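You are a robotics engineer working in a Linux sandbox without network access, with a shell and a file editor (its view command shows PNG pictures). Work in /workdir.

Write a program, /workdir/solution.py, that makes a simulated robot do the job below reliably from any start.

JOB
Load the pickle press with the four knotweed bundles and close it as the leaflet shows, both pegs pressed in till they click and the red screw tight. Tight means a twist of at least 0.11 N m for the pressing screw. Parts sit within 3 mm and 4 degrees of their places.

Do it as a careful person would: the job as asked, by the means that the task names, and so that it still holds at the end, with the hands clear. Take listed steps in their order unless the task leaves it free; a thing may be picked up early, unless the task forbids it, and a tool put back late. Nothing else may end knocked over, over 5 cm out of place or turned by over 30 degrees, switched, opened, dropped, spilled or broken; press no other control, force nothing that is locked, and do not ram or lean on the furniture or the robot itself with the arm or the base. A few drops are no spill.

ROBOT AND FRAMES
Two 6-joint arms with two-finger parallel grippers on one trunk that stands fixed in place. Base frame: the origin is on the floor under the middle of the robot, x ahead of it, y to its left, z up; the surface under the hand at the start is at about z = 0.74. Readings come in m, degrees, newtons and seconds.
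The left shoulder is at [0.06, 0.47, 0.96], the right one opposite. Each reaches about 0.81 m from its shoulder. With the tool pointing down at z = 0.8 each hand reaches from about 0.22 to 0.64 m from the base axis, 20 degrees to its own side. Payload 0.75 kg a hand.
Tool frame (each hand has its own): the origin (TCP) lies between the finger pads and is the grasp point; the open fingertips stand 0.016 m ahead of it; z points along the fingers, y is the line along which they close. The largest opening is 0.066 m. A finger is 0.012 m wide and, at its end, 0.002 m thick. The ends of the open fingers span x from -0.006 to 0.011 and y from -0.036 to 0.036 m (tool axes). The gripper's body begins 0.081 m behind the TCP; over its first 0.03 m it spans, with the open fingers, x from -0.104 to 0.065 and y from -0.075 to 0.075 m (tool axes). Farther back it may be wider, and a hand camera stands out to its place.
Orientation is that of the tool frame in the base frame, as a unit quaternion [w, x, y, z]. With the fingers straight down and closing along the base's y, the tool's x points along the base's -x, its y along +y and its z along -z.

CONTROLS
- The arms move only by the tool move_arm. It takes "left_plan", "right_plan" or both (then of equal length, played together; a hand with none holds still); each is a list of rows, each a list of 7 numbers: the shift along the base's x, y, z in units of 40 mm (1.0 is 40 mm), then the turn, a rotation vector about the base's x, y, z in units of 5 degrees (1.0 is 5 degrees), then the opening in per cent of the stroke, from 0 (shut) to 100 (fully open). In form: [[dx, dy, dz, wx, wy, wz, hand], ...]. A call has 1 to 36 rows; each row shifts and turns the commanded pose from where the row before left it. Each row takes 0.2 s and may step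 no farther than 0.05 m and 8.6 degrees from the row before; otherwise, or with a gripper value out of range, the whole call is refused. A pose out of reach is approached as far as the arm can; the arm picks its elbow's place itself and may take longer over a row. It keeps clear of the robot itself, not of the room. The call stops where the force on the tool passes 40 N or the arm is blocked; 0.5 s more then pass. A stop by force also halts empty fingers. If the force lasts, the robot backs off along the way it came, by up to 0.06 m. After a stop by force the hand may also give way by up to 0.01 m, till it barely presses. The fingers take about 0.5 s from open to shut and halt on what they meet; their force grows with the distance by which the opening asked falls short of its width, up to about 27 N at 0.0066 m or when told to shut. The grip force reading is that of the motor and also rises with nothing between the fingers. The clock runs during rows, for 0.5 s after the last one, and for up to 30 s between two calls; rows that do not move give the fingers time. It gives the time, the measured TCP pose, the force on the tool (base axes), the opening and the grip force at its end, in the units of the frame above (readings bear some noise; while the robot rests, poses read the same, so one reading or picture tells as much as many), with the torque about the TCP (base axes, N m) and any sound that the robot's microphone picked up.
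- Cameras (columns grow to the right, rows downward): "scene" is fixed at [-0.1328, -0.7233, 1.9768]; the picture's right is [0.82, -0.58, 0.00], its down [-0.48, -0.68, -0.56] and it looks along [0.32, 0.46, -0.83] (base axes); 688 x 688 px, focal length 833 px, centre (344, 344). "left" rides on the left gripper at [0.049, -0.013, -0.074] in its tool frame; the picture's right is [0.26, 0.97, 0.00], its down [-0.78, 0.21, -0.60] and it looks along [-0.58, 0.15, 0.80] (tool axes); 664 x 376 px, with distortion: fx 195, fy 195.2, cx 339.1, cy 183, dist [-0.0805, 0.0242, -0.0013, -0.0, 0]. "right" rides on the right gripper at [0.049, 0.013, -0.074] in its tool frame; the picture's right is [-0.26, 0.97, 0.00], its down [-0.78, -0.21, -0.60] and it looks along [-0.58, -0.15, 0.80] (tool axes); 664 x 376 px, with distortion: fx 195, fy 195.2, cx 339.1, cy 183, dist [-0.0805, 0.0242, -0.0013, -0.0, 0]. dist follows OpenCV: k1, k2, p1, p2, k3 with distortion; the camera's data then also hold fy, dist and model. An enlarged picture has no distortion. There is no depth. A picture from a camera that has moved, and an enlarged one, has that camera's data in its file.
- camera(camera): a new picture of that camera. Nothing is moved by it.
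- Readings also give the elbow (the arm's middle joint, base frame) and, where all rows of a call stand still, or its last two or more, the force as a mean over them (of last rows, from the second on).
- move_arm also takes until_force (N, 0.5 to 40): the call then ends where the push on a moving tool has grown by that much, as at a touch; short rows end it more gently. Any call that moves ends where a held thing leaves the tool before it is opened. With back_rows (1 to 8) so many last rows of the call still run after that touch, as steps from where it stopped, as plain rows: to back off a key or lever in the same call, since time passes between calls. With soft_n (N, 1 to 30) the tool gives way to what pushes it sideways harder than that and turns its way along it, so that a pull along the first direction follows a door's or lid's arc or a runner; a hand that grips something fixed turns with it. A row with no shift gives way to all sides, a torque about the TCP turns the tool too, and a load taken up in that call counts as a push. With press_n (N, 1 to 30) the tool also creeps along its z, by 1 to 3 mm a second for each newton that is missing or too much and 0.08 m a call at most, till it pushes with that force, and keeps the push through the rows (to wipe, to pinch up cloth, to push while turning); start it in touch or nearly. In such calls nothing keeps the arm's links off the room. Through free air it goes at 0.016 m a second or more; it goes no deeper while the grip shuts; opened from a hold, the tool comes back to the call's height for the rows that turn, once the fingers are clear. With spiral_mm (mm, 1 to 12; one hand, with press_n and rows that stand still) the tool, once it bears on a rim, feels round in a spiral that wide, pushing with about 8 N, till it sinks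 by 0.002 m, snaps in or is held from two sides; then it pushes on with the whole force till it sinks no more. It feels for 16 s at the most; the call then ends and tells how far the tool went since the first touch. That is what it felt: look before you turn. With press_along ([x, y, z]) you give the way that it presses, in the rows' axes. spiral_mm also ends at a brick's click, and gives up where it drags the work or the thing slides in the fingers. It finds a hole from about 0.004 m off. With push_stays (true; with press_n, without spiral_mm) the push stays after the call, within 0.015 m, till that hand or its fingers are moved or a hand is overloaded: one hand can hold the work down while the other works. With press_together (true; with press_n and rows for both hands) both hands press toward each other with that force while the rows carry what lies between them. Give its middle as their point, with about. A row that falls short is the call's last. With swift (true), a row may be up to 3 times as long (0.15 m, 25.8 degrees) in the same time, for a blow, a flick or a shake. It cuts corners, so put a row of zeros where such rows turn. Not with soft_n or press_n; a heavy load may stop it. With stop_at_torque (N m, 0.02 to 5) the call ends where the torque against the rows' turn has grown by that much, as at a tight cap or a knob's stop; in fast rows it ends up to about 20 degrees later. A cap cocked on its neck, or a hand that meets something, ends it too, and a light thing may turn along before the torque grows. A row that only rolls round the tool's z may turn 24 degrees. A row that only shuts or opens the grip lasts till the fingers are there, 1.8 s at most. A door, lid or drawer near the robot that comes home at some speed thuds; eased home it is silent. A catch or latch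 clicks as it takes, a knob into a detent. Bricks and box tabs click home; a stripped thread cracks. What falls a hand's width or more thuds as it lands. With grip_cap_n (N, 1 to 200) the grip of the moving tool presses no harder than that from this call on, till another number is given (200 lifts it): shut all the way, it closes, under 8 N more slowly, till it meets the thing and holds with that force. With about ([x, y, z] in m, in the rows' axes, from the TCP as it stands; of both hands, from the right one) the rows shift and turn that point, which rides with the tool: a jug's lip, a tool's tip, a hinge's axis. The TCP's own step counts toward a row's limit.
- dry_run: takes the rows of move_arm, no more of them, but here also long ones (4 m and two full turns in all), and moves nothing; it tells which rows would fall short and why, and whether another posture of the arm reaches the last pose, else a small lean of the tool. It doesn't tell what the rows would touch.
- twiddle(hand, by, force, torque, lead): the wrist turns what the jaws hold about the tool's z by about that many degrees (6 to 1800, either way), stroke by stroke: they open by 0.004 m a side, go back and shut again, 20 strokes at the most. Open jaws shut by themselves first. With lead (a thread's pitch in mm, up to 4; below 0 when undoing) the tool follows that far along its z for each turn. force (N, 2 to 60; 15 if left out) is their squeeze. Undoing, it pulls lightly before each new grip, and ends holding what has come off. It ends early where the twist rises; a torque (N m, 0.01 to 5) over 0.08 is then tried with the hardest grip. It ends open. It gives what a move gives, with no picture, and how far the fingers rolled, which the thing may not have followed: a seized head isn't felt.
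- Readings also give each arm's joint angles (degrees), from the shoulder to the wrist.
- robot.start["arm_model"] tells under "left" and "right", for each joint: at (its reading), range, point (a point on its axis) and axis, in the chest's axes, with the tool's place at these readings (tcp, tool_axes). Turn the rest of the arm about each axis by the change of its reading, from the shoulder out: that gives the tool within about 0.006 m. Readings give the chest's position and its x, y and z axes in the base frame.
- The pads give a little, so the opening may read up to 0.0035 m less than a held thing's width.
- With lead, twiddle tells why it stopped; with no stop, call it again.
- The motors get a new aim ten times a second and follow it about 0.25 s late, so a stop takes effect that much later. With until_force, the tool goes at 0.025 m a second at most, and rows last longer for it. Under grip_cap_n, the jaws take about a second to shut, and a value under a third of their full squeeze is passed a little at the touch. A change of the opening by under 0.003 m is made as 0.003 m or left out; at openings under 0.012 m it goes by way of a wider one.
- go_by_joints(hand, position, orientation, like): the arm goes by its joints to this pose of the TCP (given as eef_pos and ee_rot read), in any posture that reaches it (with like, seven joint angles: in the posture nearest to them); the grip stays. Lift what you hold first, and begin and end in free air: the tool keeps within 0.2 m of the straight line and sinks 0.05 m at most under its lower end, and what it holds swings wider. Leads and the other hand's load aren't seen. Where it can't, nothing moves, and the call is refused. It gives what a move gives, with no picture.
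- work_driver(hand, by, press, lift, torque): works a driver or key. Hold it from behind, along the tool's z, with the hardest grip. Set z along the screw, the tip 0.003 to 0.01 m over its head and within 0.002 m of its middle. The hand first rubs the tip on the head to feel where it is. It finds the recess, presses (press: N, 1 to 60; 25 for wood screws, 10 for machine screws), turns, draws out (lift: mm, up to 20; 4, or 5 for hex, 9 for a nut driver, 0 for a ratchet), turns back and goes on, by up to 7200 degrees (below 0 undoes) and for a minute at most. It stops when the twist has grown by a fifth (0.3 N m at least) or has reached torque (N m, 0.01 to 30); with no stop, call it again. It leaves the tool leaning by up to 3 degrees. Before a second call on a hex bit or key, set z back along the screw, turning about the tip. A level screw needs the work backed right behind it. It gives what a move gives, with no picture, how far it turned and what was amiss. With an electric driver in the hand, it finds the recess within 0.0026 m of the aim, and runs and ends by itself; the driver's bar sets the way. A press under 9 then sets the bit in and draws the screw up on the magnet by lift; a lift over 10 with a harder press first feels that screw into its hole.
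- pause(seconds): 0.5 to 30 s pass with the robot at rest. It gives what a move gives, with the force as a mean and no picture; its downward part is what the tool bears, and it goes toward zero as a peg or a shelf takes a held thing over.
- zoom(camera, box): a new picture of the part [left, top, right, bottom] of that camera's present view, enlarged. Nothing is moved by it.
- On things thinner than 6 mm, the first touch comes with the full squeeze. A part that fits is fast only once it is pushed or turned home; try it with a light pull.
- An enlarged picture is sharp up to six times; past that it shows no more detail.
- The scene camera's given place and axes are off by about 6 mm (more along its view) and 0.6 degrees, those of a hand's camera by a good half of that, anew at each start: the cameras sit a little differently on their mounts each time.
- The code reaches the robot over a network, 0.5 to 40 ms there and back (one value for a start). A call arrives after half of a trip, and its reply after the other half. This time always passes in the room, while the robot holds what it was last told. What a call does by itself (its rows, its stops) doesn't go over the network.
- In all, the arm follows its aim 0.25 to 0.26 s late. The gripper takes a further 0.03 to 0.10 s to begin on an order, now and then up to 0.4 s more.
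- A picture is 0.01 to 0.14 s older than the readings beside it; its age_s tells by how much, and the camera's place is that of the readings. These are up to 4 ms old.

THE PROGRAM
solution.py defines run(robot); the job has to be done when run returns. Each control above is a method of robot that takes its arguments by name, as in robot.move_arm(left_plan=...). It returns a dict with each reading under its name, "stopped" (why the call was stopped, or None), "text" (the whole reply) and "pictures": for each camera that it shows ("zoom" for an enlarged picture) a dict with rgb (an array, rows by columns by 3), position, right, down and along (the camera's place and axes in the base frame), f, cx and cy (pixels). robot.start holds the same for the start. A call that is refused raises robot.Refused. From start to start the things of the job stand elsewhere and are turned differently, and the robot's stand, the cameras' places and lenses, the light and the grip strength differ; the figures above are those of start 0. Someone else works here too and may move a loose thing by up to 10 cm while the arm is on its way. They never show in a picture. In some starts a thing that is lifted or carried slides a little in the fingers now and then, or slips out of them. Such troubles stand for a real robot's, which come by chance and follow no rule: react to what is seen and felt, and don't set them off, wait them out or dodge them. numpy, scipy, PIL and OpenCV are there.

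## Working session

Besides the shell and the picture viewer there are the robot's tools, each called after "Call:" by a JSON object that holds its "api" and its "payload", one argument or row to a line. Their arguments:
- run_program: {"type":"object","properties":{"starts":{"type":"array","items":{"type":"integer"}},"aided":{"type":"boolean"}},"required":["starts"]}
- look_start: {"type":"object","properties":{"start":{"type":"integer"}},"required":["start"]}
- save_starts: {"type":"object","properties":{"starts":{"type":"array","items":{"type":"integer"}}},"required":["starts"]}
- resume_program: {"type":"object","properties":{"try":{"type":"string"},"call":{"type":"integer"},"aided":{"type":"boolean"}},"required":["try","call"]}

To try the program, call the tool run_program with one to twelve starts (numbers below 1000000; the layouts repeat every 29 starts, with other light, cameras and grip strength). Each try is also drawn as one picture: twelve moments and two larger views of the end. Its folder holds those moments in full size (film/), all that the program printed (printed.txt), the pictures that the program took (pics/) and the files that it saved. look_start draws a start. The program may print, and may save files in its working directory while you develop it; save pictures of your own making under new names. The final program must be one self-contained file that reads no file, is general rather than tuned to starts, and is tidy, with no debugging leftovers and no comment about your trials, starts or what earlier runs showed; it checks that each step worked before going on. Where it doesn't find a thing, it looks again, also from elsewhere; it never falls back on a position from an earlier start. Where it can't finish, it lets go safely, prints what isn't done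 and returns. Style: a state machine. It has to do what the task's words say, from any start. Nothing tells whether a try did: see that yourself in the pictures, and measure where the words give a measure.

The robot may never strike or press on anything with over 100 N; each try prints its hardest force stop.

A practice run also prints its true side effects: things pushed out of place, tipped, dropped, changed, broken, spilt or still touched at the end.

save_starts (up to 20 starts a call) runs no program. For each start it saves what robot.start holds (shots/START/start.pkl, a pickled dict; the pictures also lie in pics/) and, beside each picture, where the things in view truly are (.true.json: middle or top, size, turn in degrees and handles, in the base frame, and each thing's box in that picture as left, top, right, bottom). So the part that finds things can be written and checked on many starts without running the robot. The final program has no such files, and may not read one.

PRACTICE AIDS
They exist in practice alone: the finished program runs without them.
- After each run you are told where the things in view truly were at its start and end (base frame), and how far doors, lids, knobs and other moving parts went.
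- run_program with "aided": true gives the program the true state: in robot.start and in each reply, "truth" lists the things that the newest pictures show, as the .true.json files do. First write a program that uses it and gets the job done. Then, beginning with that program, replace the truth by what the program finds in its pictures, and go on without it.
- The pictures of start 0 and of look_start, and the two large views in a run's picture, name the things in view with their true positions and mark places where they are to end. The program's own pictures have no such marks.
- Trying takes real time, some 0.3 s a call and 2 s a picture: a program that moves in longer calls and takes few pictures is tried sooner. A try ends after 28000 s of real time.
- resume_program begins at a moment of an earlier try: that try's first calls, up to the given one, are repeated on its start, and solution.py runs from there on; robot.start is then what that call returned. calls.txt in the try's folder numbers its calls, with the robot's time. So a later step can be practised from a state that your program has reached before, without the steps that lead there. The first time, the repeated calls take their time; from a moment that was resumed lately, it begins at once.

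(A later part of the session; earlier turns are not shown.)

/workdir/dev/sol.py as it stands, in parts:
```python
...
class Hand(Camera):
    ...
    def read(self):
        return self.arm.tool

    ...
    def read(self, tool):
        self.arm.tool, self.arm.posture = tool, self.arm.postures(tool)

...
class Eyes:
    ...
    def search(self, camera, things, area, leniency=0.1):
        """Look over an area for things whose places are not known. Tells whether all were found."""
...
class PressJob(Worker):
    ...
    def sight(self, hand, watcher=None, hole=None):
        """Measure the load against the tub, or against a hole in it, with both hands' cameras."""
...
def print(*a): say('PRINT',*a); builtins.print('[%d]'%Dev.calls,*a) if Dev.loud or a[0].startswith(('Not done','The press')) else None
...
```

View /workdir/dev/m.png

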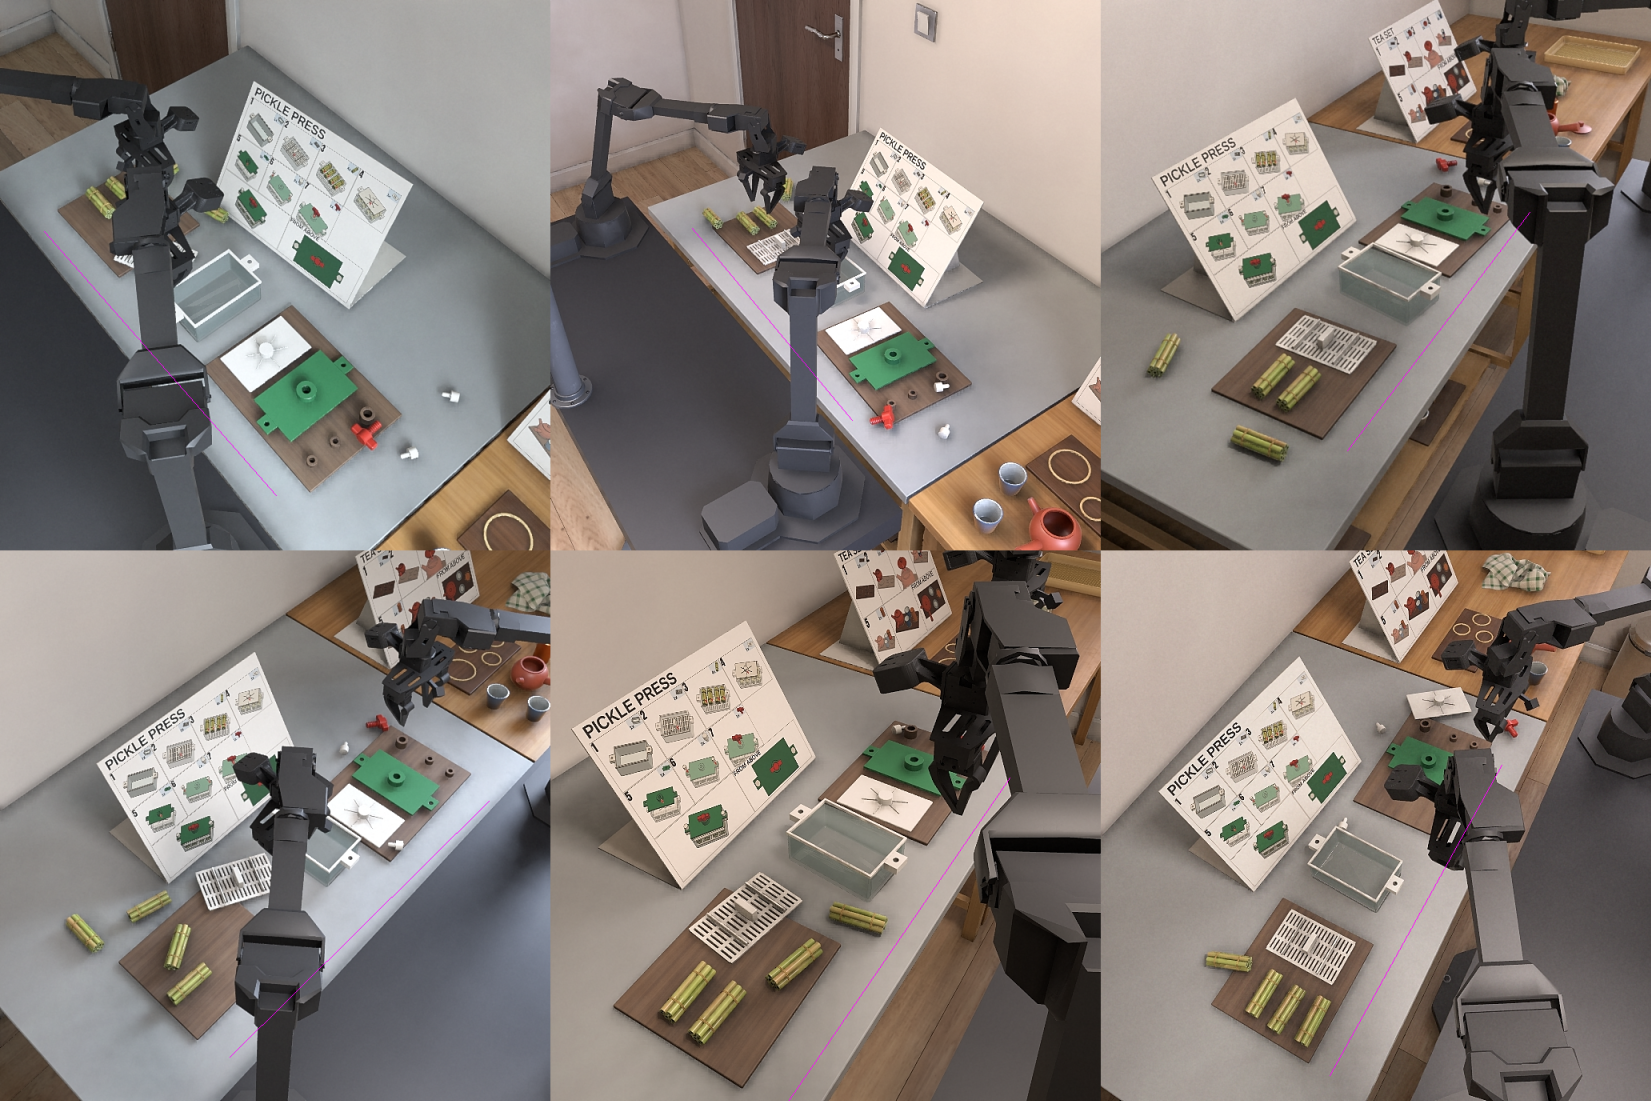

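Call:
{"api": "run_program", "payload": {
  "starts": [19,24,1,16,5,8,13],
  "aided": true
}}

```text
start 19: the program ran to its end; ended at 1128 s after 754 calls; force stops 0; side effects: none; picture: runs/058_start19/film.png
truly, at the start (base frame, m): pickle press tub middle [0.482, -0.003, 0.773], turned 176.0 degrees; drain grid middle [0.548, 0.185, 0.761], turned -98.0 degrees; knotweed bundle middle [0.429, 0.225, 0.762], turned 169.0 degrees; knotweed bundle middle [0.473, 0.342, 0.762], turned 0.0 degrees; knotweed bundle middle [0.527, 0.34, 0.762], turned 3.0 degrees; knotweed bundle middle [0.397, 0.099, 0.754], turned 102.0 degrees; pressing plate middle [0.496, -0.169, 0.758], turned 0.0 degrees; pickle press lid middle [0.496, -0.289, 0.761], turned 0.0 degrees; locking peg middle [0.58, -0.392, 0.758], turned -124.0 degrees; locking peg middle [0.496, -0.41, 0.758], turned 118.0 degrees; pressing screw middle [0.426, -0.435, 0.761], turned 174.0 degrees; pickle press board middle [0.496, -0.273, 0.754], turned -90.0 degrees; knotweed bundle board middle [0.502, 0.278, 0.744], turned -88.0 degrees
truly, at the end (base frame, m): pickle press tub middle [0.391, 0.032, 0.773], turned 92.0 degrees; drain grid middle [0.392, 0.031, 0.757], turned -88.0 degrees; knotweed bundle middle [0.39, 0.056, 0.762], turned -88.0 degrees; knotweed bundle middle [0.389, 0.092, 0.762], turned -89.0 degrees; knotweed bundle middle [0.392, 0.008, 0.762], turned 93.0 degrees; knotweed bundle middle [0.394, -0.029, 0.762], turned -88.0 degrees; pressing plate middle [0.393, 0.032, 0.786], turned -88.0 degrees; pickle press lid middle [0.392, 0.032, 0.813], turned 92.0 degrees; locking peg middle [0.394, -0.064, 0.811], turned -79.0 degrees; locking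 peg middle [0.388, 0.128, 0.811], turned -158.0 degrees; pressing screw middle [0.392, 0.032, 0.821], turned 113.0 degrees
[754] The press is loaded and closed, both pegs have clicked and the screw is tight.

start 24: the program ran to its end; ended at 1387 s after 963 calls; force stops 0; side effects: none; picture: runs/058_start24/film.png
truly, at the start (base frame, m): pickle press tub middle [0.513, 0.064, 0.773], turned 98.0 degrees; drain grid middle [0.46, 0.266, 0.761], turned 0.0 degrees; knotweed bundle middle [0.383, 0.424, 0.762], turned -4.0 degrees; knotweed bundle middle [0.433, 0.393, 0.762], turned -2.0 degrees; knotweed bundle middle [0.487, 0.389, 0.762], turned 1.0 degrees; knotweed bundle middle [0.345, 0.099, 0.754], turned 108.0 degrees; pressing plate middle [0.449, -0.15, 0.758], turned -1.0 degrees; pickle press lid middle [0.447, -0.27, 0.761], turned -1.0 degrees; locking peg middle [0.479, -0.428, 0.75], turned -65.0 degrees; locking peg middle [0.625, -0.357, 0.75], turned 118.0 degrees; pressing screw middle [0.533, -0.444, 0.753], turned -163.0 degrees; pickle press board middle [0.447, -0.254, 0.754], turned -91.0 degrees; knotweed bundle board middle [0.46, 0.328, 0.744], turned -90.0 degrees
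truly, at the end (base frame, m): pickle press tub middle [0.392, 0.067, 0.773], turned -3.0 degrees; drain grid middle [0.391, 0.068, 0.757], turned -4.0 degrees; knotweed bundle middle [0.415, 0.066, 0.762], turned 177.0 degrees; knotweed bundle middle [0.454, 0.063, 0.762], turned 177.0 degrees; knotweed bundle middle [0.331, 0.071, 0.762], turned -3.0 degrees; knotweed bundle middle [0.368, 0.07, 0.762], turned 177.0 degrees; pressing plate middle [0.394, 0.067, 0.786], turned -3.0 degrees; pickle press lid middle [0.392, 0.067, 0.813], turned -3.0 degrees; locking peg middle [0.488, 0.062, 0.811], turned 151.0 degrees; locking peg middle [0.296, 0.073, 0.811], turned -63.0 degrees; pressing screw middle [0.392, 0.067, 0.821], turned 179.0 degrees; pickle press board middle [0.447, -0.254, 0.754], turned -91.0 degrees
[963] The press is loaded and closed, both pegs have clicked and the screw is tight.

start 1: the program ran to its end; ended at 1401 s after 969 calls; force stops 0; side effects: none; picture: runs/058_start1/film.png
truly, at the start (base frame, m): pickle press tub middle [0.404, -0.026, 0.773], turned -180.0 degrees; drain grid middle [0.378, 0.15, 0.76], turned 117.0 degrees; knotweed bundle middle [0.518, 0.332, 0.759], turned -79.0 degrees; knotweed bundle middle [0.363, 0.35, 0.762], turned 0.0 degrees; knotweed bundle middle [0.417, 0.347, 0.762], turned 3.0 degrees; knotweed bundle middle [0.547, 0.179, 0.754], turned -165.0 degrees; pressing plate middle [0.41, -0.189, 0.758], turned 0.0 degrees; pickle press lid middle [0.41, -0.309, 0.761], turned 0.0 degrees; locking peg middle [0.622, -0.484, 0.75], turned 127.0 degrees; locking peg middle [0.477, -0.515, 0.75], turned 159.0 degrees; pressing screw middle [0.449, -0.441, 0.761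], turned -88.0 degrees; knotweed bundle board middle [0.392, 0.286, 0.744], turned -88.0 degrees; pickle press leaflet middle [0.682, 0.005, 0.873], turned -84.0 degrees; pickle press board middle [0.41, -0.293, 0.754], turned -90.0 degrees
truly, at the end (base frame, m): pickle press tub middle [0.294, 0.041, 0.773], turned 95.0 degrees; drain grid middle [0.294, 0.041, 0.757], turned 95.0 degrees; knotweed bundle middle [0.299, -0.017, 0.762], turned -84.0 degrees; knotweed bundle middle [0.289, 0.1, 0.762], turned -83.0 degrees; knotweed bundle middle [0.295, 0.018, 0.762], turned 96.0 degrees; knotweed bundle middle [0.291, 0.064, 0.762], turned -84.0 degrees; pressing plate middle [0.294, 0.04, 0.786], turned -85.0 degrees; pickle press lid middle [0.294, 0.041, 0.813], turned -85.0 degrees; locking peg middle [0.285, 0.137, 0.811], turned -136.0 degrees; locking peg middle [0.302, -0.054, 0.811], turned -67.0 degrees; pressing screw middle [0.294, 0.041, 0.821], turned -157.0 degrees; knotweed bundle board middle [0.392, 0.286, 0.744], turned -88.0 degrees; pickle press board middle [0.41, -0.293, 0.754], turned -90.0 degrees
[969] The press is loaded and closed, both pegs have clicked and the screw is tight.

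start 16: the program ran to its end; ended at 1200 s after 782 calls; force stops 0; side effects: none; picture: runs/058_start16/film.png
truly, at the start (base frame, m): pickle press tub middle [0.472, 0.083, 0.773], turned 1.0 degrees; drain grid middle [0.501, 0.264, 0.761], turned 8.0 degrees; knotweed bundle middle [0.37, 0.386, 0.762], turned 4.0 degrees; knotweed bundle middle [0.424, 0.393, 0.762], turned 0.0 degrees; knotweed bundle middle [0.478, 0.381, 0.762], turned -2.0 degrees; knotweed bundle middle [0.687, 0.448, 0.754], turned -168.0 degrees; pressing plate middle [0.46, -0.139, 0.758], turned 0.0 degrees; pickle press lid middle [0.46, -0.259, 0.761], turned 0.0 degrees; locking peg middle [0.317, -0.027, 0.75], turned -136.0 degrees; locking peg middle [0.597, -0.423, 0.75], turned 174.0 degrees; pressing screw middle [0.36, -0.396, 0.761], turned 144.0 degrees; knotweed bundle board middle [0.453, 0.329, 0.744], turned -88.0 degrees; pickle press board middle [0.46, -0.243, 0.754], turned -90.0 degrees
truly, at the end (base frame, m): pickle press tub middle [0.403, 0.097, 0.773], turned -15.0 degrees; drain grid middle [0.404, 0.096, 0.757], turned -15.0 degrees; knotweed bundle middle [0.346, 0.114, 0.762], turned -15.0 degrees; knotweed bundle middle [0.464, 0.079, 0.762], turned 164.0 degrees; knotweed bundle middle [0.427, 0.09, 0.762], turned 166.0 degrees; knotweed bundle middle [0.378, 0.103, 0.762], turned -15.0 degrees; pressing plate middle [0.403, 0.096, 0.786], turned -15.0 degrees; pickle press lid middle [0.403, 0.097, 0.813], turned -15.0 degrees; locking peg middle [0.495, 0.072, 0.811], turned 115.0 degrees; locking peg middle [0.31, 0.122, 0.811], turned -139.0 degrees; pressing screw middle [0.403, 0.097, 0.822], turned 133.0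 degrees; pickle press board middle [0.46, -0.243, 0.754], turned -90.0 degrees
[782] The press is loaded and closed, both pegs have clicked and the screw is tight.

start 5: the program ran to its end; ended at 1208 s after 821 calls; force stops 0; side effects: none; picture: runs/058_start5/film.png
truly, at the start (base frame, m): pickle press tub middle [0.488, 0.009, 0.773], turned -4.0 degrees; drain grid middle [0.446, 0.193, 0.76], turned 101.0 degrees; knotweed bundle middle [0.396, 0.39, 0.762], turned 5.0 degrees; knotweed bundle middle [0.45, 0.397, 0.762], turned 1.0 degrees; knotweed bundle middle [0.504, 0.396, 0.762], turned 4.0 degrees; knotweed bundle middle [0.598, 0.422, 0.76], turned -70.0 degrees; pressing plate middle [0.425, -0.126, 0.758], turned 177.0 degrees; pickle press lid middle [0.46, -0.25, 0.761], turned -3.0 degrees; locking peg middle [0.565, -0.44, 0.75], turned -51.0 degrees; locking peg middle [0.308, -0.437, 0.75], turned 96.0 degrees; pressing screw middle [0.632, -0.376, 0.753], turned 113.0 degrees; knotweed bundle board middle [0.48, 0.334, 0.744], turned -87.0 degrees; pickle press board middle [0.461, -0.234, 0.754], turned -93.0 degrees
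truly, at the end (base frame, m): pickle press tub middle [0.364, 0.069, 0.773], turned -95.0 degrees; drain grid middle [0.364, 0.069, 0.757], turned 85.0 degrees; knotweed bundle middle [0.369, 0.128, 0.762], turned -95.0 degrees; knotweed bundle middle [0.358, 0.008, 0.762], turned 85.0 degrees; knotweed bundle middle [0.364, 0.092, 0.762], turned 85.0 degrees; knotweed bundle middle [0.361, 0.047, 0.762], turned -95.0 degrees; pressing plate middle [0.363, 0.069, 0.786], turned 84.0 degrees; pickle press lid middle [0.364, 0.069, 0.813], turned -96.0 degrees; locking peg middle [0.373, 0.164, 0.811], turned -142.0 degrees; locking peg middle [0.355, -0.027, 0.811], turned -158.0 degrees; pressing screw middle [0.364, 0.069, 0.821], turned 114.0 degrees; pickle press board middle [0.461, -0.234, 0.754], turned -93.0 degrees
[821] The press is loaded and closed, both pegs have clicked and the screw is tight.

start 8: the program ran to its end; ended at 1159 s after 776 calls; force stops 0; side effects: none; picture: runs/058_start8/film.png
truly, at the start (base frame, m): pickle press tub middle [0.483, 0.029, 0.773], turned -10.0 degrees; drain grid middle [0.51, 0.216, 0.761], turned 0.0 degrees; knotweed bundle middle [0.474, 0.462, 0.754], turned -86.0 degrees; knotweed bundle middle [0.483, 0.343, 0.762], turned -2.0 degrees; knotweed bundle middle [0.537, 0.339, 0.762], turned 1.0 degrees; knotweed bundle middle [0.74, 0.381, 0.754], turned -158.0 degrees; pressing plate middle [0.511, -0.149, 0.758], turned -6.0 degrees; pickle press lid middle [0.5, -0.269, 0.761], turned -6.0 degrees; locking peg middle [0.486, -0.475, 0.75], turned -179.0 degrees; locking peg middle [0.361, -0.472, 0.75], turned -3.0 degrees; pressing screw middle [0.606, -0.518, 0.753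], turned 135.0 degrees; pickle press board middle [0.501, -0.253, 0.754], turned -96.0 degrees; knotweed bundle board middle [0.51, 0.278, 0.744], turned -90.0 degrees
truly, at the end (base frame, m): pickle press tub middle [0.396, 0.033, 0.773], turned -90.0 degrees; drain grid middle [0.396, 0.033, 0.757], turned 90.0 degrees; knotweed bundle middle [0.396, 0.094, 0.762], turned -91.0 degrees; knotweed bundle middle [0.395, -0.028, 0.762], turned 90.0 degrees; knotweed bundle middle [0.395, 0.056, 0.762], turned 90.0 degrees; knotweed bundle middle [0.395, 0.01, 0.762], turned -90.0 degrees; pressing plate middle [0.396, 0.033, 0.786], turned -90.0 degrees; pickle press lid middle [0.396, 0.033, 0.813], turned -90.0 degrees; locking peg middle [0.396, 0.129, 0.811], turned -160.0 degrees; locking peg middle [0.395, -0.063, 0.811], turned 144.0 degrees; pressing screw middle [0.396, 0.033, 0.821], turned 93.0 degrees
[776] The press is loaded and closed, both pegs have clicked and the screw is tight.

start 13: the program ran to its end; ended at 1121 s after 749 calls; force stops 0; side effects: none; picture: runs/058_start13/film.png
truly, at the start (base frame, m): pickle press tub middle [0.42, -0.047, 0.773], turned 2.0 degrees; drain grid middle [0.477, 0.118, 0.759], turned 64.0 degrees; knotweed bundle middle [0.61, 0.41, 0.754], turned 88.0 degrees; knotweed bundle middle [0.383, 0.343, 0.762], turned -2.0 degrees; knotweed bundle middle [0.453, 0.308, 0.762], turned -148.0 degrees; knotweed bundle middle [0.564, 0.285, 0.754], turned -14.0 degrees; pressing plate middle [0.393, -0.189, 0.758], turned 2.0 degrees; pickle press lid middle [0.396, -0.309, 0.761], turned 2.0 degrees; locking peg middle [0.548, -0.314, 0.75], turned -61.0 degrees; locking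 peg middle [0.291, -0.168, 0.758], turned 116.0 degrees; pressing screw middle [0.541, -0.423, 0.753], turned -35.0 degrees; knotweed bundle board middle [0.41, 0.278, 0.744], turned -90.0 degrees; pickle press board middle [0.396, -0.293, 0.754], turned -88.0 degrees; pickle press leaflet middle [0.675, 0.01, 0.873], turned -90.0 degrees
truly, at the end (base frame, m): pickle press tub middle [0.303, 0.052, 0.773], turned 94.0 degrees; drain grid middle [0.303, 0.052, 0.757], turned 95.0 degrees; knotweed bundle middle [0.305, 0.028, 0.762], turned -85.0 degrees; knotweed bundle middle [0.309, -0.01, 0.762], turned 95.0 degrees; knotweed bundle middle [0.298, 0.11, 0.762], turned 94.0 degrees; knotweed bundle middle [0.301, 0.074, 0.762], turned -85.0 degrees; pressing plate middle [0.303, 0.051, 0.786], turned -86.0 degrees; pickle press lid middle [0.303, 0.052, 0.813], turned -86.0 degrees; locking peg middle [0.296, 0.147, 0.811], turned -123.0 degrees; locking peg middle [0.311, -0.044, 0.811], turned -58.0 degrees; pressing screw middle [0.303, 0.052, 0.821], turned -160.0 degrees; pickle press board middle [0.396, -0.293, 0.754], turned -88.0 degrees; knotweed bundle board middle [0.41, 0.278, 0.744], turned -90.0 degrees
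[749] The press is loaded and closed, both pegs have clicked and the screw is tight.
```

```bash
cd /workdir; cat dev/sum.sh; dev/sum.sh 058
```

```text
#!/bin/bash
# usage: sum.sh 056 [width]
for d in /workdir/runs/$1_start*; do echo "== ${d##*/}"; grep -E 'PRINT|STOP|CRASH' $d/dev.txt | grep -v 'torque grew\|loaded and closed' | sed 's/PRINT Trying to [^:]*://; s/; the commanded pose.*//; s/STOP stopped in//' | cut -c1-${2:-110}; grep FINAL $d/dev.txt | grep -o '[GB]([^)]*)' | tr '\n' ' '; echo; done
== 058_start1
[144 206]  row 5 (left hand): the held thing left the tool
[145 207]  the grid slipped out of the fingers
[224 309]  row 7 (left hand): the held thing left the tool
[225 310]  the grid slipped out of the fingers
[573 765]  the plate is not to be made out in the fingers
G(0.0 0.0 4 y0 t0) B(58.2 -0.1 22 y1 t0) B(-59.2 0.2 22 y2 t0) B(23.0 -1.0 22 y1 t0) B(-23.2 -1.0 22 y1 t123) 
== 058_start13
[189 249]  the bundle does not sit in its place
G(0.0 0.0 4 y1 t0) B(-24.1 -0.3 22 y1 t0) B(-62.3 -1.7 22 y1 t0) B(58.2 0.9 22 y0 t0) B(22.1 0.5 22 y1 t0) 
== 058_start16
[372 505]  no hand can straighten the bundle
[377 514]  no hand can straighten the bundle
[383 526]  no hand can straighten the bundle
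[389 538]  no hand can straighten the bundle
[395 548]  no hand can straighten the bundle
[401 557]  no hand can straighten the bundle
[407 567] PRINT A bundle lies in its bay but could not be brought quite to its place.
[497 720]  the lid did not sink into the tub
G(1.2 -0.7 4 y0 t0) B(-59.5 1.7 22 y0 t0) B(63.6 -1.6 22 y-1 t0) B(25.0 -0.5 22 y1 t0) B(-25.7 -0.7 22 y0 t57) 
== 058_start19
G(-1.0 -1.0 4 y0 t0) B(24.0 0.2 22 y0 t0) B(60.0 -0.1 22 y-1 t0) B(-24.0 -0.2 22 y1 t0) B(-61.1 -0.9 22 y0 t0) 
== 058_start24
[61 84]  the fingers met something on the way to the bundle
[412 573]  the bundle is not where it was
[520 723]  the plate caught on the tub
[800 1112]  the fingers met something on the way to the screw
G(-1.1 0.9 4 y-1 t0) B(23.0 0.2 22 y0 t0) B(62.1 -0.7 22 y0 t0) B(-61.1 0.8 22 y0 t0) B(-24.1 1.7 22 y0 t0) 
== 058_start5
[145 226]  the grid caught on the tub
G(0.0 0.0 4 y0 t0) B(59.2 0.2 22 y0 t0) B(-61.3 0.7 22 y0 t0) B(22.9 2.0 22 y0 t0) B(-22.2 1.1 22 y0 t0) 
== 058_start8
G(0.0 0.0 4 y0 t0) B(61.0 0.0 22 y-1 t0) B(-61.0 1.0 22 y0 t0) B(23.0 1.0 22 y0 t0) B(-23.0 1.0 22 y0 t0) 
```

```bash
cd /workdir; . dev/fn.sh; cat dev/fn.sh; rng 058_start16 100 420 'PRINT|TOOK|SIGHT|REVIEW|ALL|LAID|SHOVED|STATE|direct|relay' 190
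```

```text
rng () 
{ 
    awk -F'[][ ]' -v a=$2 -v b=$3 '$2>=a && $2<=b' runs/$1/dev.txt | grep -E "${4:-.}" | cut -c1-${5:-150}
}
[103 138] SIGHT grid [-1.  -3.7 86.7] yaw -0.3 tilt 0.3 TRUE [-1.  -3.5 87. ] yaw 0 tilt 0
[110 146] SIGHT grid [ 0.   0.4 76.9] yaw 0.3 tilt 0.2 TRUE [ 0.  0. 77.] yaw 0 tilt 0
[121 158] SIGHT grid [ 0.5 -1.3 12.9] yaw 0.2 tilt 0.3 TRUE [ 0.3 -1.  13. ] yaw 0 tilt 0
[126 161] SIGHT grid [-0.   0.3  6.9] yaw 0.1 tilt 0.1 TRUE [0. 0. 7.] yaw 0 tilt 0
[128 168] LAID [0. 0. 7.] grasp [ 0.   3.4 26.7]
[135 170] REVIEW True grid [-0.4  0.2  4. ] yaw 0.1 tilt 0.1 TRUE [0. 0. 4.] yaw 0 tilt 0
[135 170] ALL G(0.0 0.0 4 y0 t0)
[135 170] STATE BUNDLES t 228 cpu 59
[135 170] direct 5.0
[135 170] direct 3.8
[135 170] direct 3.8
[135 170] direct 4.3
[135 170] direct 3.8
[149 206] TOOK bundle left yaw lean roll -90 0 -23 cost 3.8
[149 206] direct 1.8
[164 229] SIGHT bundle [57.9  1.8 95.9] yaw 0.7 tilt 1.0 TRUE [57.9  2.  96. ] yaw 1 tilt 7
[173 238] SIGHT bundle [57.4  0.7 85.6] yaw -0.1 tilt 0.2 TRUE [58.5  0.1 86. ] yaw 1 tilt 6
[182 245] SIGHT bundle [57.8  0.  40.9] yaw 1.6 tilt 2.6 TRUE [58.5  0.1 41. ] yaw 1 tilt 6
[191 254] SIGHT bundle [58.8  0.5 32.6] yaw -0.7 tilt 1.5 TRUE [59.8 -0.5 33. ] yaw -1 tilt 4
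[193 260] LAID [58.1  0.  32.7] grasp [-6.1 -2.5 11.3]
[200 262] REVIEW True bundle [61.6 -0.6 21.5] yaw -0.6 tilt 0.3 TRUE [62.  -0.9 22. ] yaw -1 tilt 0
[200 262] ALL G(0.0 0.0 4 y0 t0) B(62.0 -0.9 22 y-1 t0)
[200 262] STATE BUNDLES t 330 cpu 88
[200 262] direct 5.3
[200 262] direct 4.2
[200 262] direct 4.6
[200 262] direct 4.2
[216 309] TOOK bundle left yaw lean roll 90 0 -23 cost 4.2
[216 309] direct 2.4
[230 324] SIGHT bundle [-58.2  -1.7  95.3] yaw 0.7 tilt 3.9 TRUE [-57.9  -2.   95. ] yaw 1 tilt 1
[239 331] SIGHT bundle [-57.7  -1.   40.4] yaw 0.6 tilt 7.2 TRUE [-58.2  -1.1  40. ] yaw 1 tilt 3
[247 337] SIGHT bundle [-58.5  -0.2  32.4] yaw 0.1 tilt 6.1 TRUE [-58.5  -0.1  32. ] yaw 0 tilt 2
[249 343] LAID [-58.7   0.   32.7] grasp [ 6.   3.1 11.3]
[254 344] REVIEW True bundle [-60.8  -0.3  21.8] yaw 0.7 tilt 0.3 TRUE [-60.7   0.3  22. ] yaw 1 tilt 0
[254 344] ALL G(0.0 0.0 4 y0 t0) B(-60.7 0.3 22 y1 t0) B(62.0 -0.9 22 y-1 t0)
[254 344] STATE BUNDLES t 415 cpu 112
[254 344] direct 8.3
[254 344] direct 2.8
[254 344] direct 2.8
[269 378] TOOK bundle left yaw lean roll 90 0 0 cost 2.8
[269 378] direct 2.6
[280 396] SIGHT bundle [23.  -0.5 94.8] yaw 0.3 tilt 0.9 TRUE [23.1 -0.3 95. ] yaw 1 tilt 1
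[287 402] SIGHT bundle [23.1  0.7 45.8] yaw 0.2 tilt 0.3 TRUE [23.7  1.  46. ] yaw 1 tilt 0
[294 409] SIGHT bundle [23.7 -0.7 39.7] yaw -0.3 tilt 0.7 TRUE [24.  0. 40.] yaw 0 tilt 0
[296 413] LAID [23.1  0.  38.7] grasp [ 0.1  3.1 11.1]
[301 416] REVIEW True bundle [23.9 -0.3 21.8] yaw 0.8 tilt 0.1 TRUE [24.  0. 22.] yaw 1 tilt 0
[301 416] ALL G(0.0 0.0 4 y0 t0) B(-60.7 0.3 22 y1 t0) B(62.0 -0.9 22 y-1 t0) B(24.0 0.0 22 y1 t0)
[301 416] STATE BUNDLES t 477 cpu 126
[301 416] direct 6.1
[316 444] TOOK bundle left yaw lean roll -90 0 -23 cost 6.1
[316 444] direct 11.4
[329 465] SIGHT bundle [-21.   -2.1  97.4] yaw 1.7 tilt 1.1 TRUE [-21.3  -2.3  98. ] yaw 2 tilt 3
[335 470] SIGHT bundle [-23.1  -0.1  87.5] yaw 0.3 tilt 0.1 TRUE [-23.1   0.3  88. ] yaw 1 tilt 1
[342 476] SIGHT bundle [-23.5  -0.5  46.4] yaw 0.4 tilt 0.4 TRUE [-24.  -0.  46.] yaw 1 tilt 1
[348 480] SIGHT bundle [-20.7  -0.4  38.7] yaw 0.3 tilt 0.1 TRUE [-20.9  -0.1  38. ] yaw 0 tilt 1
[350 484] LAID [-20.6   0.   38.7] grasp [-5.3 -2.1  9.9]
[355 486] REVIEW True bundle [-24.8  -0.9  21.8] yaw 0.1 tilt 0.1 TRUE [-25.   -0.3  22. ] yaw 0 tilt 57
[355 486] ALL G(2.2 -0.4 4 y0 t0) B(-59.5 -0.4 22 y1 t0) B(64.2 -1.3 22 y-1 t0) B(25.3 -0.6 22 y1 t0) B(-25.0 -0.3 22 y0 t57)
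[355 486] STATE BUNDLES t 537 cpu 136
[360 499] REVIEW True bundle [-25.2  -0.8  21.7] yaw 0.2 tilt 0.2 TRUE [-25.   -0.3  22. ] yaw 0 tilt 57
[360 499] ALL G(2.2 -0.4 4 y0 t0) B(-59.5 -0.4 22 y1 t0) B(64.2 -1.3 22 y-1 t0) B(25.3 -0.6 22 y1 t0) B(-25.0 -0.3 22 y0 t57)
[362 499] REVIEW True bundle [-59.7   0.4  21.7] yaw 1.2 tilt 0.2 TRUE [-59.5  -0.4  22. ] yaw 1 tilt 0
[362 499] ALL G(2.2 -0.4 4 y0 t0) B(-59.5 -0.4 22 y1 t0) B(64.2 -1.3 22 y-1 t0) B(25.3 -0.6 22 y1 t0) B(-25.0 -0.3 22 y0 t57)
[364 499] REVIEW False bundle [63.4 -1.2 21.8] yaw -0.6 tilt 0.1 TRUE [64.2 -1.3 22. ] yaw -1 tilt 0
[364 499] ALL G(2.2 -0.4 4 y0 t0) B(-59.5 -0.4 22 y1 t0) B(64.2 -1.3 22 y-1 t0) B(25.3 -0.6 22 y1 t0) B(-25.0 -0.3 22 y0 t57)
[366 499] REVIEW True bundle [24.7 -0.3 21.7] yaw 1.1 tilt 0.1 TRUE [25.3 -0.6 22. ] yaw 1 tilt 0
[366 499] ALL G(2.2 -0.4 4 y0 t0) B(-59.5 -0.4 22 y1 t0) B(64.2 -1.3 22 y-1 t0) B(25.3 -0.6 22 y1 t0) B(-25.0 -0.3 22 y0 t57)
[366 499] STATE BUNDLES t 551 cpu 141
[372 505] REVIEW False bundle [63.5 -1.3 21.7] yaw -0.9 tilt 0.1 TRUE [64.2 -1.3 22. ] yaw -1 tilt 0
[372 505] ALL G(2.2 -0.4 4 y0 t0) B(-59.5 -0.4 22 y1 t0) B(64.2 -1.3 22 y-1 t0) B(25.3 -0.6 22 y1 t0) B(-25.0 -0.3 22 y0 t57)
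[372 505] direct inf
[372 505] PRINT Trying to lay the four bundles on the grid: no hand can straighten the bundle
[372 505] STATE BUNDLES t 568 cpu 149
[377 514] REVIEW False bundle [63.5 -1.3 21.7] yaw -0.8 tilt 0.1 TRUE [64.2 -1.3 22. ] yaw -1 tilt 0
[377 514] ALL G(2.2 -0.4 4 y0 t0) B(-59.5 -0.4 22 y1 t0) B(64.2 -1.3 22 y-1 t0) B(25.3 -0.6 22 y1 t0) B(-25.0 -0.3 22 y0 t57)
[377 514] direct inf
[377 514] PRINT Trying to lay the four bundles on the grid: no hand can straighten the bundle
[377 514] STATE BUNDLES t 587 cpu 156
[383 526] REVIEW False bundle [63.7 -1.9 21.7] yaw -0.4 tilt 0.1 TRUE [64.2 -1.3 22. ] yaw -1 tilt 0
[383 526] ALL G(2.2 -0.4 4 y0 t0) B(-59.5 -0.4 22 y1 t0) B(64.2 -1.3 22 y-1 t0) B(25.3 -0.6 22 y1 t0) B(-25.0 -0.3 22 y0 t57)
[383 526] direct inf
[383 526] PRINT Trying to lay the four bundles on the grid: no hand can straighten the bundle
[383 526] STATE BUNDLES t 603 cpu 164
[389 538] REVIEW False bundle [63.1 -0.9 21.7] yaw 0.1 tilt 0.2 TRUE [64.2 -1.3 22. ] yaw -1 tilt 0
[389 538] ALL G(2.2 -0.4 4 y0 t0) B(-59.5 -0.4 22 y1 t0) B(64.2 -1.3 22 y-1 t0) B(25.3 -0.6 22 y1 t0) B(-25.0 -0.3 22 y0 t57)
[389 538] direct inf
[389 538] PRINT Trying to lay the four bundles on the grid: no hand can straighten the bundle
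[389 538] STATE BUNDLES t 620 cpu 172
[395 548] REVIEW False bundle [63.5 -1.4 21.7] yaw -0.7 tilt 0.1 TRUE [64.2 -1.3 22. ] yaw -1 tilt 0
[395 548] ALL G(2.2 -0.4 4 y0 t0) B(-59.5 -0.4 22 y1 t0) B(64.2 -1.3 22 y-1 t0) B(25.3 -0.6 22 y1 t0) B(-25.0 -0.3 22 y0 t57)
[395 548] direct inf
[395 548] PRINT Trying to lay the four bundles on the grid: no hand can straighten the bundle
[395 548] STATE BUNDLES t 638 cpu 179
[401 557] REVIEW False bundle [63.4 -1.3 21.7] yaw -0.9 tilt 0.1 TRUE [64.2 -1.3 22. ] yaw -1 tilt 0
[401 557] ALL G(2.2 -0.4 4 y0 t0) B(-59.5 -0.4 22 y1 t0) B(64.2 -1.3 22 y-1 t0) B(25.3 -0.6 22 y1 t0) B(-25.0 -0.3 22 y0 t57)
[401 557] direct inf
[401 557] PRINT Trying to lay the four bundles on the grid: no hand can straighten the bundle
[401 557] STATE BUNDLES t 654 cpu 187
[407 567] REVIEW False bundle [64.  -2.2 21.7] yaw -1.2 tilt 0.3 TRUE [64.2 -1.3 22. ] yaw -1 tilt 0
[407 567] ALL G(2.2 -0.4 4 y0 t0) B(-59.5 -0.4 22 y1 t0) B(64.2 -1.3 22 y-1 t0) B(25.3 -0.6 22 y1 t0) B(-25.0 -0.3 22 y0 t57)
[407 567] direct inf
[407 567] PRINT A bundle lies in its bay but could not be brought quite to its place.
[407 567] STATE BUNDLES t 669 cpu 194
[407 567] STATE PLATE t 669 cpu 194
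[407 567] direct 3.1
```

```bash
cd /workdir; cat dev/rel2.py; cat > dev/rel3.py <<'EOF'
import re,glob,sys,numpy as np
rows=[]
num=r'\[\s*(-?[\d.]+)\s+(-?[\d.]+)\s+(-?[\d.]+)\s*\]'
for pre in sys.argv[1:]:
  for d in sorted(glob.glob(f'/workdir/runs/{pre}_start*')):
    took=sight=laid=None; g0=(0,0)
    L=open(d+'/dev.txt').read().split('\n')
    for i,l in enumerate(L):
        if 'TOOK bundle' in l: took=l.split('TOOK bundle ')[1].replace('yaw lean roll ','').split(); laid=None
        m=re.search('SIGHT bundle '+num+'.*TRUE '+num,l)
        if m: sight=np.array(m.groups(),float)
        m=re.search('LAID '+num+' grasp '+num,l)
        if m and took: laid=np.array(m.groups(),float)
        m=re.search('REVIEW (\w+) bundle '+num+r' yaw (\S+).*TRUE '+num,l)
        mg=re.search(r'ALL G\((\S+) (\S+)',L[i+1]) if i+1<len(L) else None
        if m and laid is not None:
            v=np.array(m.groups()[1:],float); s=np.sign(v[0]); seat=60.5 if abs(v[0])>42 else 23
            g=tuple(map(float,mg.groups())) if mg else g0
            rows.append((seat,abs(int(took[3])),d[-11:].replace('_start','/').strip('s/'),took[0][0],int(took[2]),int(took[3]),'aim %.1f z%.0f'%(s*laid[0]-seat,laid[2]),'held est %.1f %.1f true %.1f %.1f'%(s*sight[0]-seat,sight[1],s*sight[3]-seat,sight[4]),'-> est %.1f %.1f true %.1f %.1f'%(s*v[0]-seat,v[1],s*v[4]-seat,v[5]),'grid %.1f %.1f'%(s*(g[0]-g0[0]),g[1]-g0[1]),'gy %.0f'%laid[4],m.group(1)[0]))
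            laid=None
        if 'REVIEW' in l and mg: g0=tuple(map(float,mg.groups()))
for r in sorted(rows): print(r[0],*r[2:])
EOF
python3 dev/rel3.py 057 058
```

```text
import re,sys,glob,numpy as np
for d in sorted(sum((glob.glob(f'/workdir/runs/{p}*_start*') for p in sys.argv[1:]),[])):
    G=None;laid=None;took=None;sight=None;out=[]
    for l in open(d+'/dev.txt'):
        if 'TOOK' in l: took=l.split('TOOK')[1].split()
        if 'SIGHT' in l and 'TRUE' in l: sight=[float(x) for x in re.search(r'TRUE \[(.*?)\]',l).group(1).split()]
        if 'LAID' in l: laid=[[float(x) for x in m.split()] for m in re.findall(r'\[([-\d. e]*?)\]',l.split('LAID')[1])]
        if 'REVIEW' in l and 'TRUE' in l: rv=l.split('TRUE')[1].strip()
        if ' ALL ' in l:
            g=re.search(r'G\((\S+) (\S+)',l); g=np.array([float(g.group(1)),float(g.group(2))]) if g else None
            if laid and took[0]=='bundle' and G is not None and abs(laid[0][0])<40:
                print(d[-11:],'lean',took[6],'gy %3.0f'%laid[1][1],'goal z %.0f'%laid[0][2],'at',sight,'dG',(g-G).round(0),'->',rv)
            laid=None; G=g
23 057/1 l -8 0 aim 0.0 z39 held est -0.2 0.5 true 0.0 0.4 -> est -0.1 1.2 true 0.0 0.4 grid -0.0 0.0 gy 30 T
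23 057/1 l 32 0 aim 0.0 z34 held est 0.4 -0.1 true 0.0 -0.4 -> est -0.2 0.2 true 0.0 -0.4 grid 0.0 2.0 gy 23 T
23 057/16 l 0 0 aim -0.1 z34 held est 0.7 -0.6 true 1.2 0.3 -> est 0.6 0.8 true 0.6 1.1 grid 0.6 -0.7 gy 27 T
23 057/16 l 0 0 aim 0.1 z34 held est -0.5 0.7 true -1.1 1.6 -> est -0.4 1.3 true -0.3 1.0 grid -2.8 -0.3 gy -28 T
23 057/19 l 24 0 aim 0.0 z39 held est -0.2 -0.0 true -0.5 -0.3 -> est 0.7 -1.8 true -0.2 -1.3 grid -2.9 -1.0 gy 8 T
23 057/19 l 24 0 aim 0.0 z39 held est 0.4 -0.1 true 0.4 -0.0 -> est 0.6 -0.7 true 0.4 -0.0 grid 0.0 0.0 gy 8 T
23 057/2 l 0 0 aim 0.0 z30 held est 0.1 0.4 true 0.1 -2.2 -> est -0.2 -1.5 true -0.9 -2.2 grid 0.0 0.0 gy -28 T
23 057/2 l 0 0 aim 0.1 z39 held est -0.2 -0.0 true 0.0 -0.8 -> est 0.2 0.1 true 0.0 -0.8 grid -0.0 0.0 gy 3 T
23 057/2 l 0 0 aim 0.2 z30 held est -1.4 -0.9 true -1.9 -2.3 -> est -2.4 -1.6 true -2.9 -2.3 grid 0.0 0.0 gy -27 F
23 057/24 l 24 0 aim -0.1 z39 held est 0.3 -0.4 true 1.0 -0.0 -> est 1.0 0.2 true 1.0 1.0 grid 0.0 0.0 gy -22 T
23 057/24 l 32 0 aim 0.0 z39 held est 0.6 -0.7 true 0.0 -1.0 -> est 0.4 -0.8 true 0.0 -1.0 grid -0.0 0.0 gy 23 T
23 057/25 l 0 0 aim 0.0 z39 held est 0.7 0.4 true 0.8 0.4 -> est 0.6 0.7 true 0.8 0.4 grid 0.0 0.0 gy -3 T
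23 057/25 l 8 0 aim 0.0 z34 held est 0.1 0.3 true 1.2 1.0 -> est -1.3 0.7 true -1.1 0.7 grid -0.0 0.0 gy 26 T
23 057/27 l 0 0 aim 0.0 z39 held est 0.0 0.2 true 0.1 0.0 -> est -0.2 0.1 true 0.0 1.0 grid 0.0 0.0 gy -2 T
23 057/27 l 24 0 aim 0.0 z39 held est -0.1 0.1 true 0.1 -0.0 -> est 0.8 -0.3 true 0.1 -0.0 grid -0.0 0.0 gy -23 T
23 058/1 l -8 0 aim -0.1 z39 held est 0.7 0.2 true 0.0 -0.2 -> est -0.2 -0.6 true -1.0 -0.2 grid -0.0 0.0 gy 29 T
23 058/1 l 0 0 aim 0.1 z39 held est 0.1 -0.6 true 1.0 0.2 -> est 0.6 -1.1 true 1.0 -0.8 grid 0.0 0.0 gy -2 T
23 058/13 l 0 0 aim -0.2 z30 held est 0.4 -0.1 true 1.0 -1.0 -> est 0.6 -0.7 true 1.0 -1.0 grid -0.0 0.0 gy 27 T
23 058/13 l 0 0 aim 0.0 z39 held est -0.5 0.4 true -1.0 0.0 -> est 0.0 0.4 true 0.0 0.0 grid 0.0 0.0 gy -2 T
23 058/16 l 0 0 aim 0.1 z39 held est 0.7 -0.7 true 1.0 0.0 -> est 0.9 -0.3 true 1.0 0.0 grid 0.0 0.0 gy 3 T
23 058/19 l 0 0 aim 0.0 z39 held est 0.0 0.3 true -1.0 0.4 -> est -0.1 1.3 true 0.0 0.4 grid 0.0 0.0 gy -28 T
23 058/19 l 0 0 aim 0.1 z30 held est 1.3 -0.9 true 2.0 -0.4 -> est 1.5 0.0 true 2.0 -0.4 grid -1.0 0.0 gy 27 T
23 058/24 l 0 0 aim 0.0 z30 held est 0.5 0.0 true 2.0 0.6 -> est 1.6 1.5 true 2.0 0.6 grid -0.0 0.0 gy -29 T
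23 058/24 l 0 0 aim 0.0 z34 held est 0.4 -0.7 true -1.0 0.4 -> est 0.1 0.9 true -1.0 0.4 grid 0.0 0.0 gy 28 T
23 058/5 l 0 0 aim -0.1 z34 held est -0.7 -0.5 true 0.1 0.8 -> est -1.5 0.7 true -1.9 0.9 grid -0.0 0.0 gy 28 T
23 058/5 l 0 0 aim 0.0 z39 held est 0.3 0.9 true -1.0 1.2 -> est -0.9 0.8 true -1.0 1.2 grid 0.0 0.0 gy 3 T
23 058/8 l 0 0 aim -0.1 z34 held est -0.3 0.4 true 0.0 1.4 -> est 0.2 1.3 true 0.0 1.4 grid 0.0 0.0 gy 28 T
23 058/8 l 0 0 aim 0.0 z34 held est -0.5 -0.3 true 0.0 0.6 -> est -0.3 0.8 true 0.0 0.6 grid -0.0 0.0 gy 29 T
23 058/16 l 0 -23 aim -2.4 z39 held est -2.3 -0.4 true -2.1 -0.1 -> est 1.8 -0.9 true 2.0 -0.3 grid -2.2 -0.4 gy -2 T
60.5 057/1 l 16 -23 aim -1.9 z33 held est -2.4 -0.5 true -1.5 -1.0 -> est -1.8 0.3 true -1.5 -1.0 grid -0.0 -1.0 gy 8 T
60.5 057/1 l 16 23 aim -2.0 z33 held est -1.8 -1.5 true -2.5 -2.0 -> est 1.4 -1.9 true 1.5 -2.1 grid 0.0 0.0 gy 6 F
60.5 057/1 r 8 -23 aim -1.9 z30 held est -1.1 0.0 true -1.5 -1.0 -> est -0.2 -0.2 true 0.5 -0.1 grid -1.0 0.0 gy -5 T
60.5 057/16 l 0 -23 aim -1.7 z33 held est -1.6 -0.1 true -1.5 -0.2 -> est 0.3 -0.6 true 0.7 -0.7 grid 0.6 0.7 gy 3 T
60.5 057/16 l 0 -23 aim -1.8 z33 held est -2.5 0.6 true -2.9 0.3 -> est -0.3 1.4 true -0.7 0.8 grid 0.0 0.0 gy 3 T
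60.5 057/19 l -16 -23 aim -1.7 z30 held est -1.5 -0.4 true -2.0 0.0 -> est -1.3 -1.1 true -1.6 -0.9 grid -0.0 0.0 gy -2 T
60.5 057/19 l 16 -23 aim -1.9 z33 held est -1.5 2.2 true -0.4 2.6 -> est 0.4 2.4 true 0.9 2.1 grid 0.0 0.0 gy 6 F
60.5 057/2 l 0 -23 aim -1.9 z33 held est -2.5 -0.0 true -2.4 1.0 -> est -2.2 0.1 true -1.4 0.9 grid -0.0 0.0 gy -4 T
60.5 057/2 l 0 -23 aim -2.2 z33 held est -2.1 -0.7 true -2.4 -2.0 -> est 1.7 -0.9 true 1.6 -2.8 grid 0.0 0.0 gy -3 T
60.5 057/24 l 16 -23 aim -2.0 z33 held est -1.9 0.7 true -1.5 -0.0 -> est 1.2 -0.1 true 1.5 1.0 grid 0.0 -0.0 gy -7 T
60.5 057/24 l 16 23 aim -1.7 z30 held est -1.6 1.3 true -2.5 1.0 -> est -1.8 1.5 true -2.5 1.0 grid -1.0 0.0 gy -6 F
60.5 057/25 l 0 -23 aim -1.8 z30 held est -1.7 0.7 true -2.0 1.2 -> est -1.9 1.2 true -2.0 1.2 grid -1.3 -0.3 gy -2 T
60.5 057/25 l 0 23 aim -2.1 z33 held est -2.2 0.5 true -2.0 -1.2 -> est 2.8 -0.1 true 3.8 -1.1 grid -0.0 0.0 gy 4 F
60.5 057/25 l 8 23 aim -1.9 z30 held est -1.1 -0.0 true -1.1 -0.6 -> est 0.3 -0.2 true 1.1 -0.4 grid -0.5 0.9 gy 5 T
60.5 057/27 l -8 -23 aim -2.0 z33 held est -1.6 -0.5 true -1.4 1.2 -> est 4.1 1.2 true 3.7 0.6 grid 1.0 0.1 gy 1 F
60.5 057/27 l 0 23 aim -2.5 z33 held est -2.5 -0.6 true -3.4 -1.0 -> est 0.1 -1.3 true 0.6 -1.3 grid -0.0 0.0 gy 3 T
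60.5 057/27 l 8 23 aim -2.0 z30 held est -1.6 0.4 true -1.4 1.2 -> est -0.9 0.5 true -0.3 0.2 grid 0.0 0.0 gy -5 T
60.5 058/1 l 0 23 aim -2.0 z33 held est -1.5 -0.2 true -1.4 0.9 -> est -1.9 0.0 true -1.4 0.9 grid 0.0 0.0 gy -3 T
60.5 058/1 l 0 23 aim -2.0 z33 held est -2.1 -0.1 true -3.5 -0.0 -> est -1.5 0.4 true -1.5 0.1 grid -0.0 0.0 gy -2 T
60.5 058/13 l 0 23 aim -1.9 z30 held est -1.8 0.5 true -2.5 1.0 -> est -1.7 0.4 true -1.5 1.0 grid 1.0 0.0 gy -3 T
60.5 058/13 l 0 23 aim -2.0 z30 held est -1.8 0.1 true -3.5 -1.0 -> est -4.5 -1.7 true -5.5 -2.0 grid 0.0 0.0 gy -3 F
60.5 058/13 l 0 23 aim -2.0 z33 held est -2.1 -0.3 true -2.5 -1.0 -> est 0.9 -0.3 true 1.5 -1.0 grid -0.0 0.0 gy 3 T
60.5 058/16 l 0 -23 aim -1.8 z33 held est -2.0 -0.2 true -2.0 -0.1 -> est 0.3 -0.3 true 0.2 0.3 grid -0.0 0.0 gy 3 T
60.5 058/16 l 0 -23 aim -2.4 z33 held est -1.7 0.5 true -0.7 -0.5 -> est 1.1 -0.6 true 1.5 -0.9 grid 0.0 0.0 gy -2 T
60.5 058/19 l 0 -23 aim -2.4 z33 held est -1.9 -0.3 true -1.5 -1.0 -> est 0.7 -0.6 true 1.5 -1.1 grid -0.0 0.0 gy -2 T
60.5 058/19 l 8 23 aim -1.9 z30 held est -2.1 -0.1 true -2.5 0.0 -> est -1.6 0.0 true -1.5 0.0 grid 0.0 0.0 gy -6 T
60.5 058/24 l 0 -23 aim -2.0 z33 held est -1.2 -0.4 true -0.5 -1.0 -> est 0.9 -0.1 true 1.5 -0.1 grid -0.0 0.0 gy 4 T
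60.5 058/24 l 0 -23 aim -2.3 z33 held est -1.8 -0.6 true -2.5 -1.0 -> est 1.1 -0.2 true 0.5 -0.9 grid 0.0 0.0 gy -3 T
60.5 058/5 l 0 23 aim -1.9 z33 held est -1.7 -0.1 true -1.5 -1.1 -> est 1.0 0.4 true 1.6 -0.2 grid -0.0 0.0 gy -2 T
60.5 058/5 l 0 23 aim -2.3 z30 held est -2.3 -0.2 true -2.4 0.0 -> est -1.2 -0.4 true -1.4 0.1 grid 0.0 0.0 gy -3 T
60.5 058/8 l 0 -23 aim -2.4 z33 held est -2.6 0.0 true -2.5 -0.0 -> est 0.3 0.1 true 1.5 -0.1 grid -0.0 0.0 gy -3 T
60.5 058/8 l 8 23 aim -2.0 z30 held est -1.6 -0.2 true -2.5 0.0 -> est 0.4 0.3 true 0.5 1.1 grid 0.0 0.0 gy 4 T/workdir/dev/rel3.py:14: SyntaxWarning: invalid escape sequence '\w'
  m=re.search('REVIEW (\w+) bundle '+num+r' yaw (\S+).*TRUE '+num,l)
```

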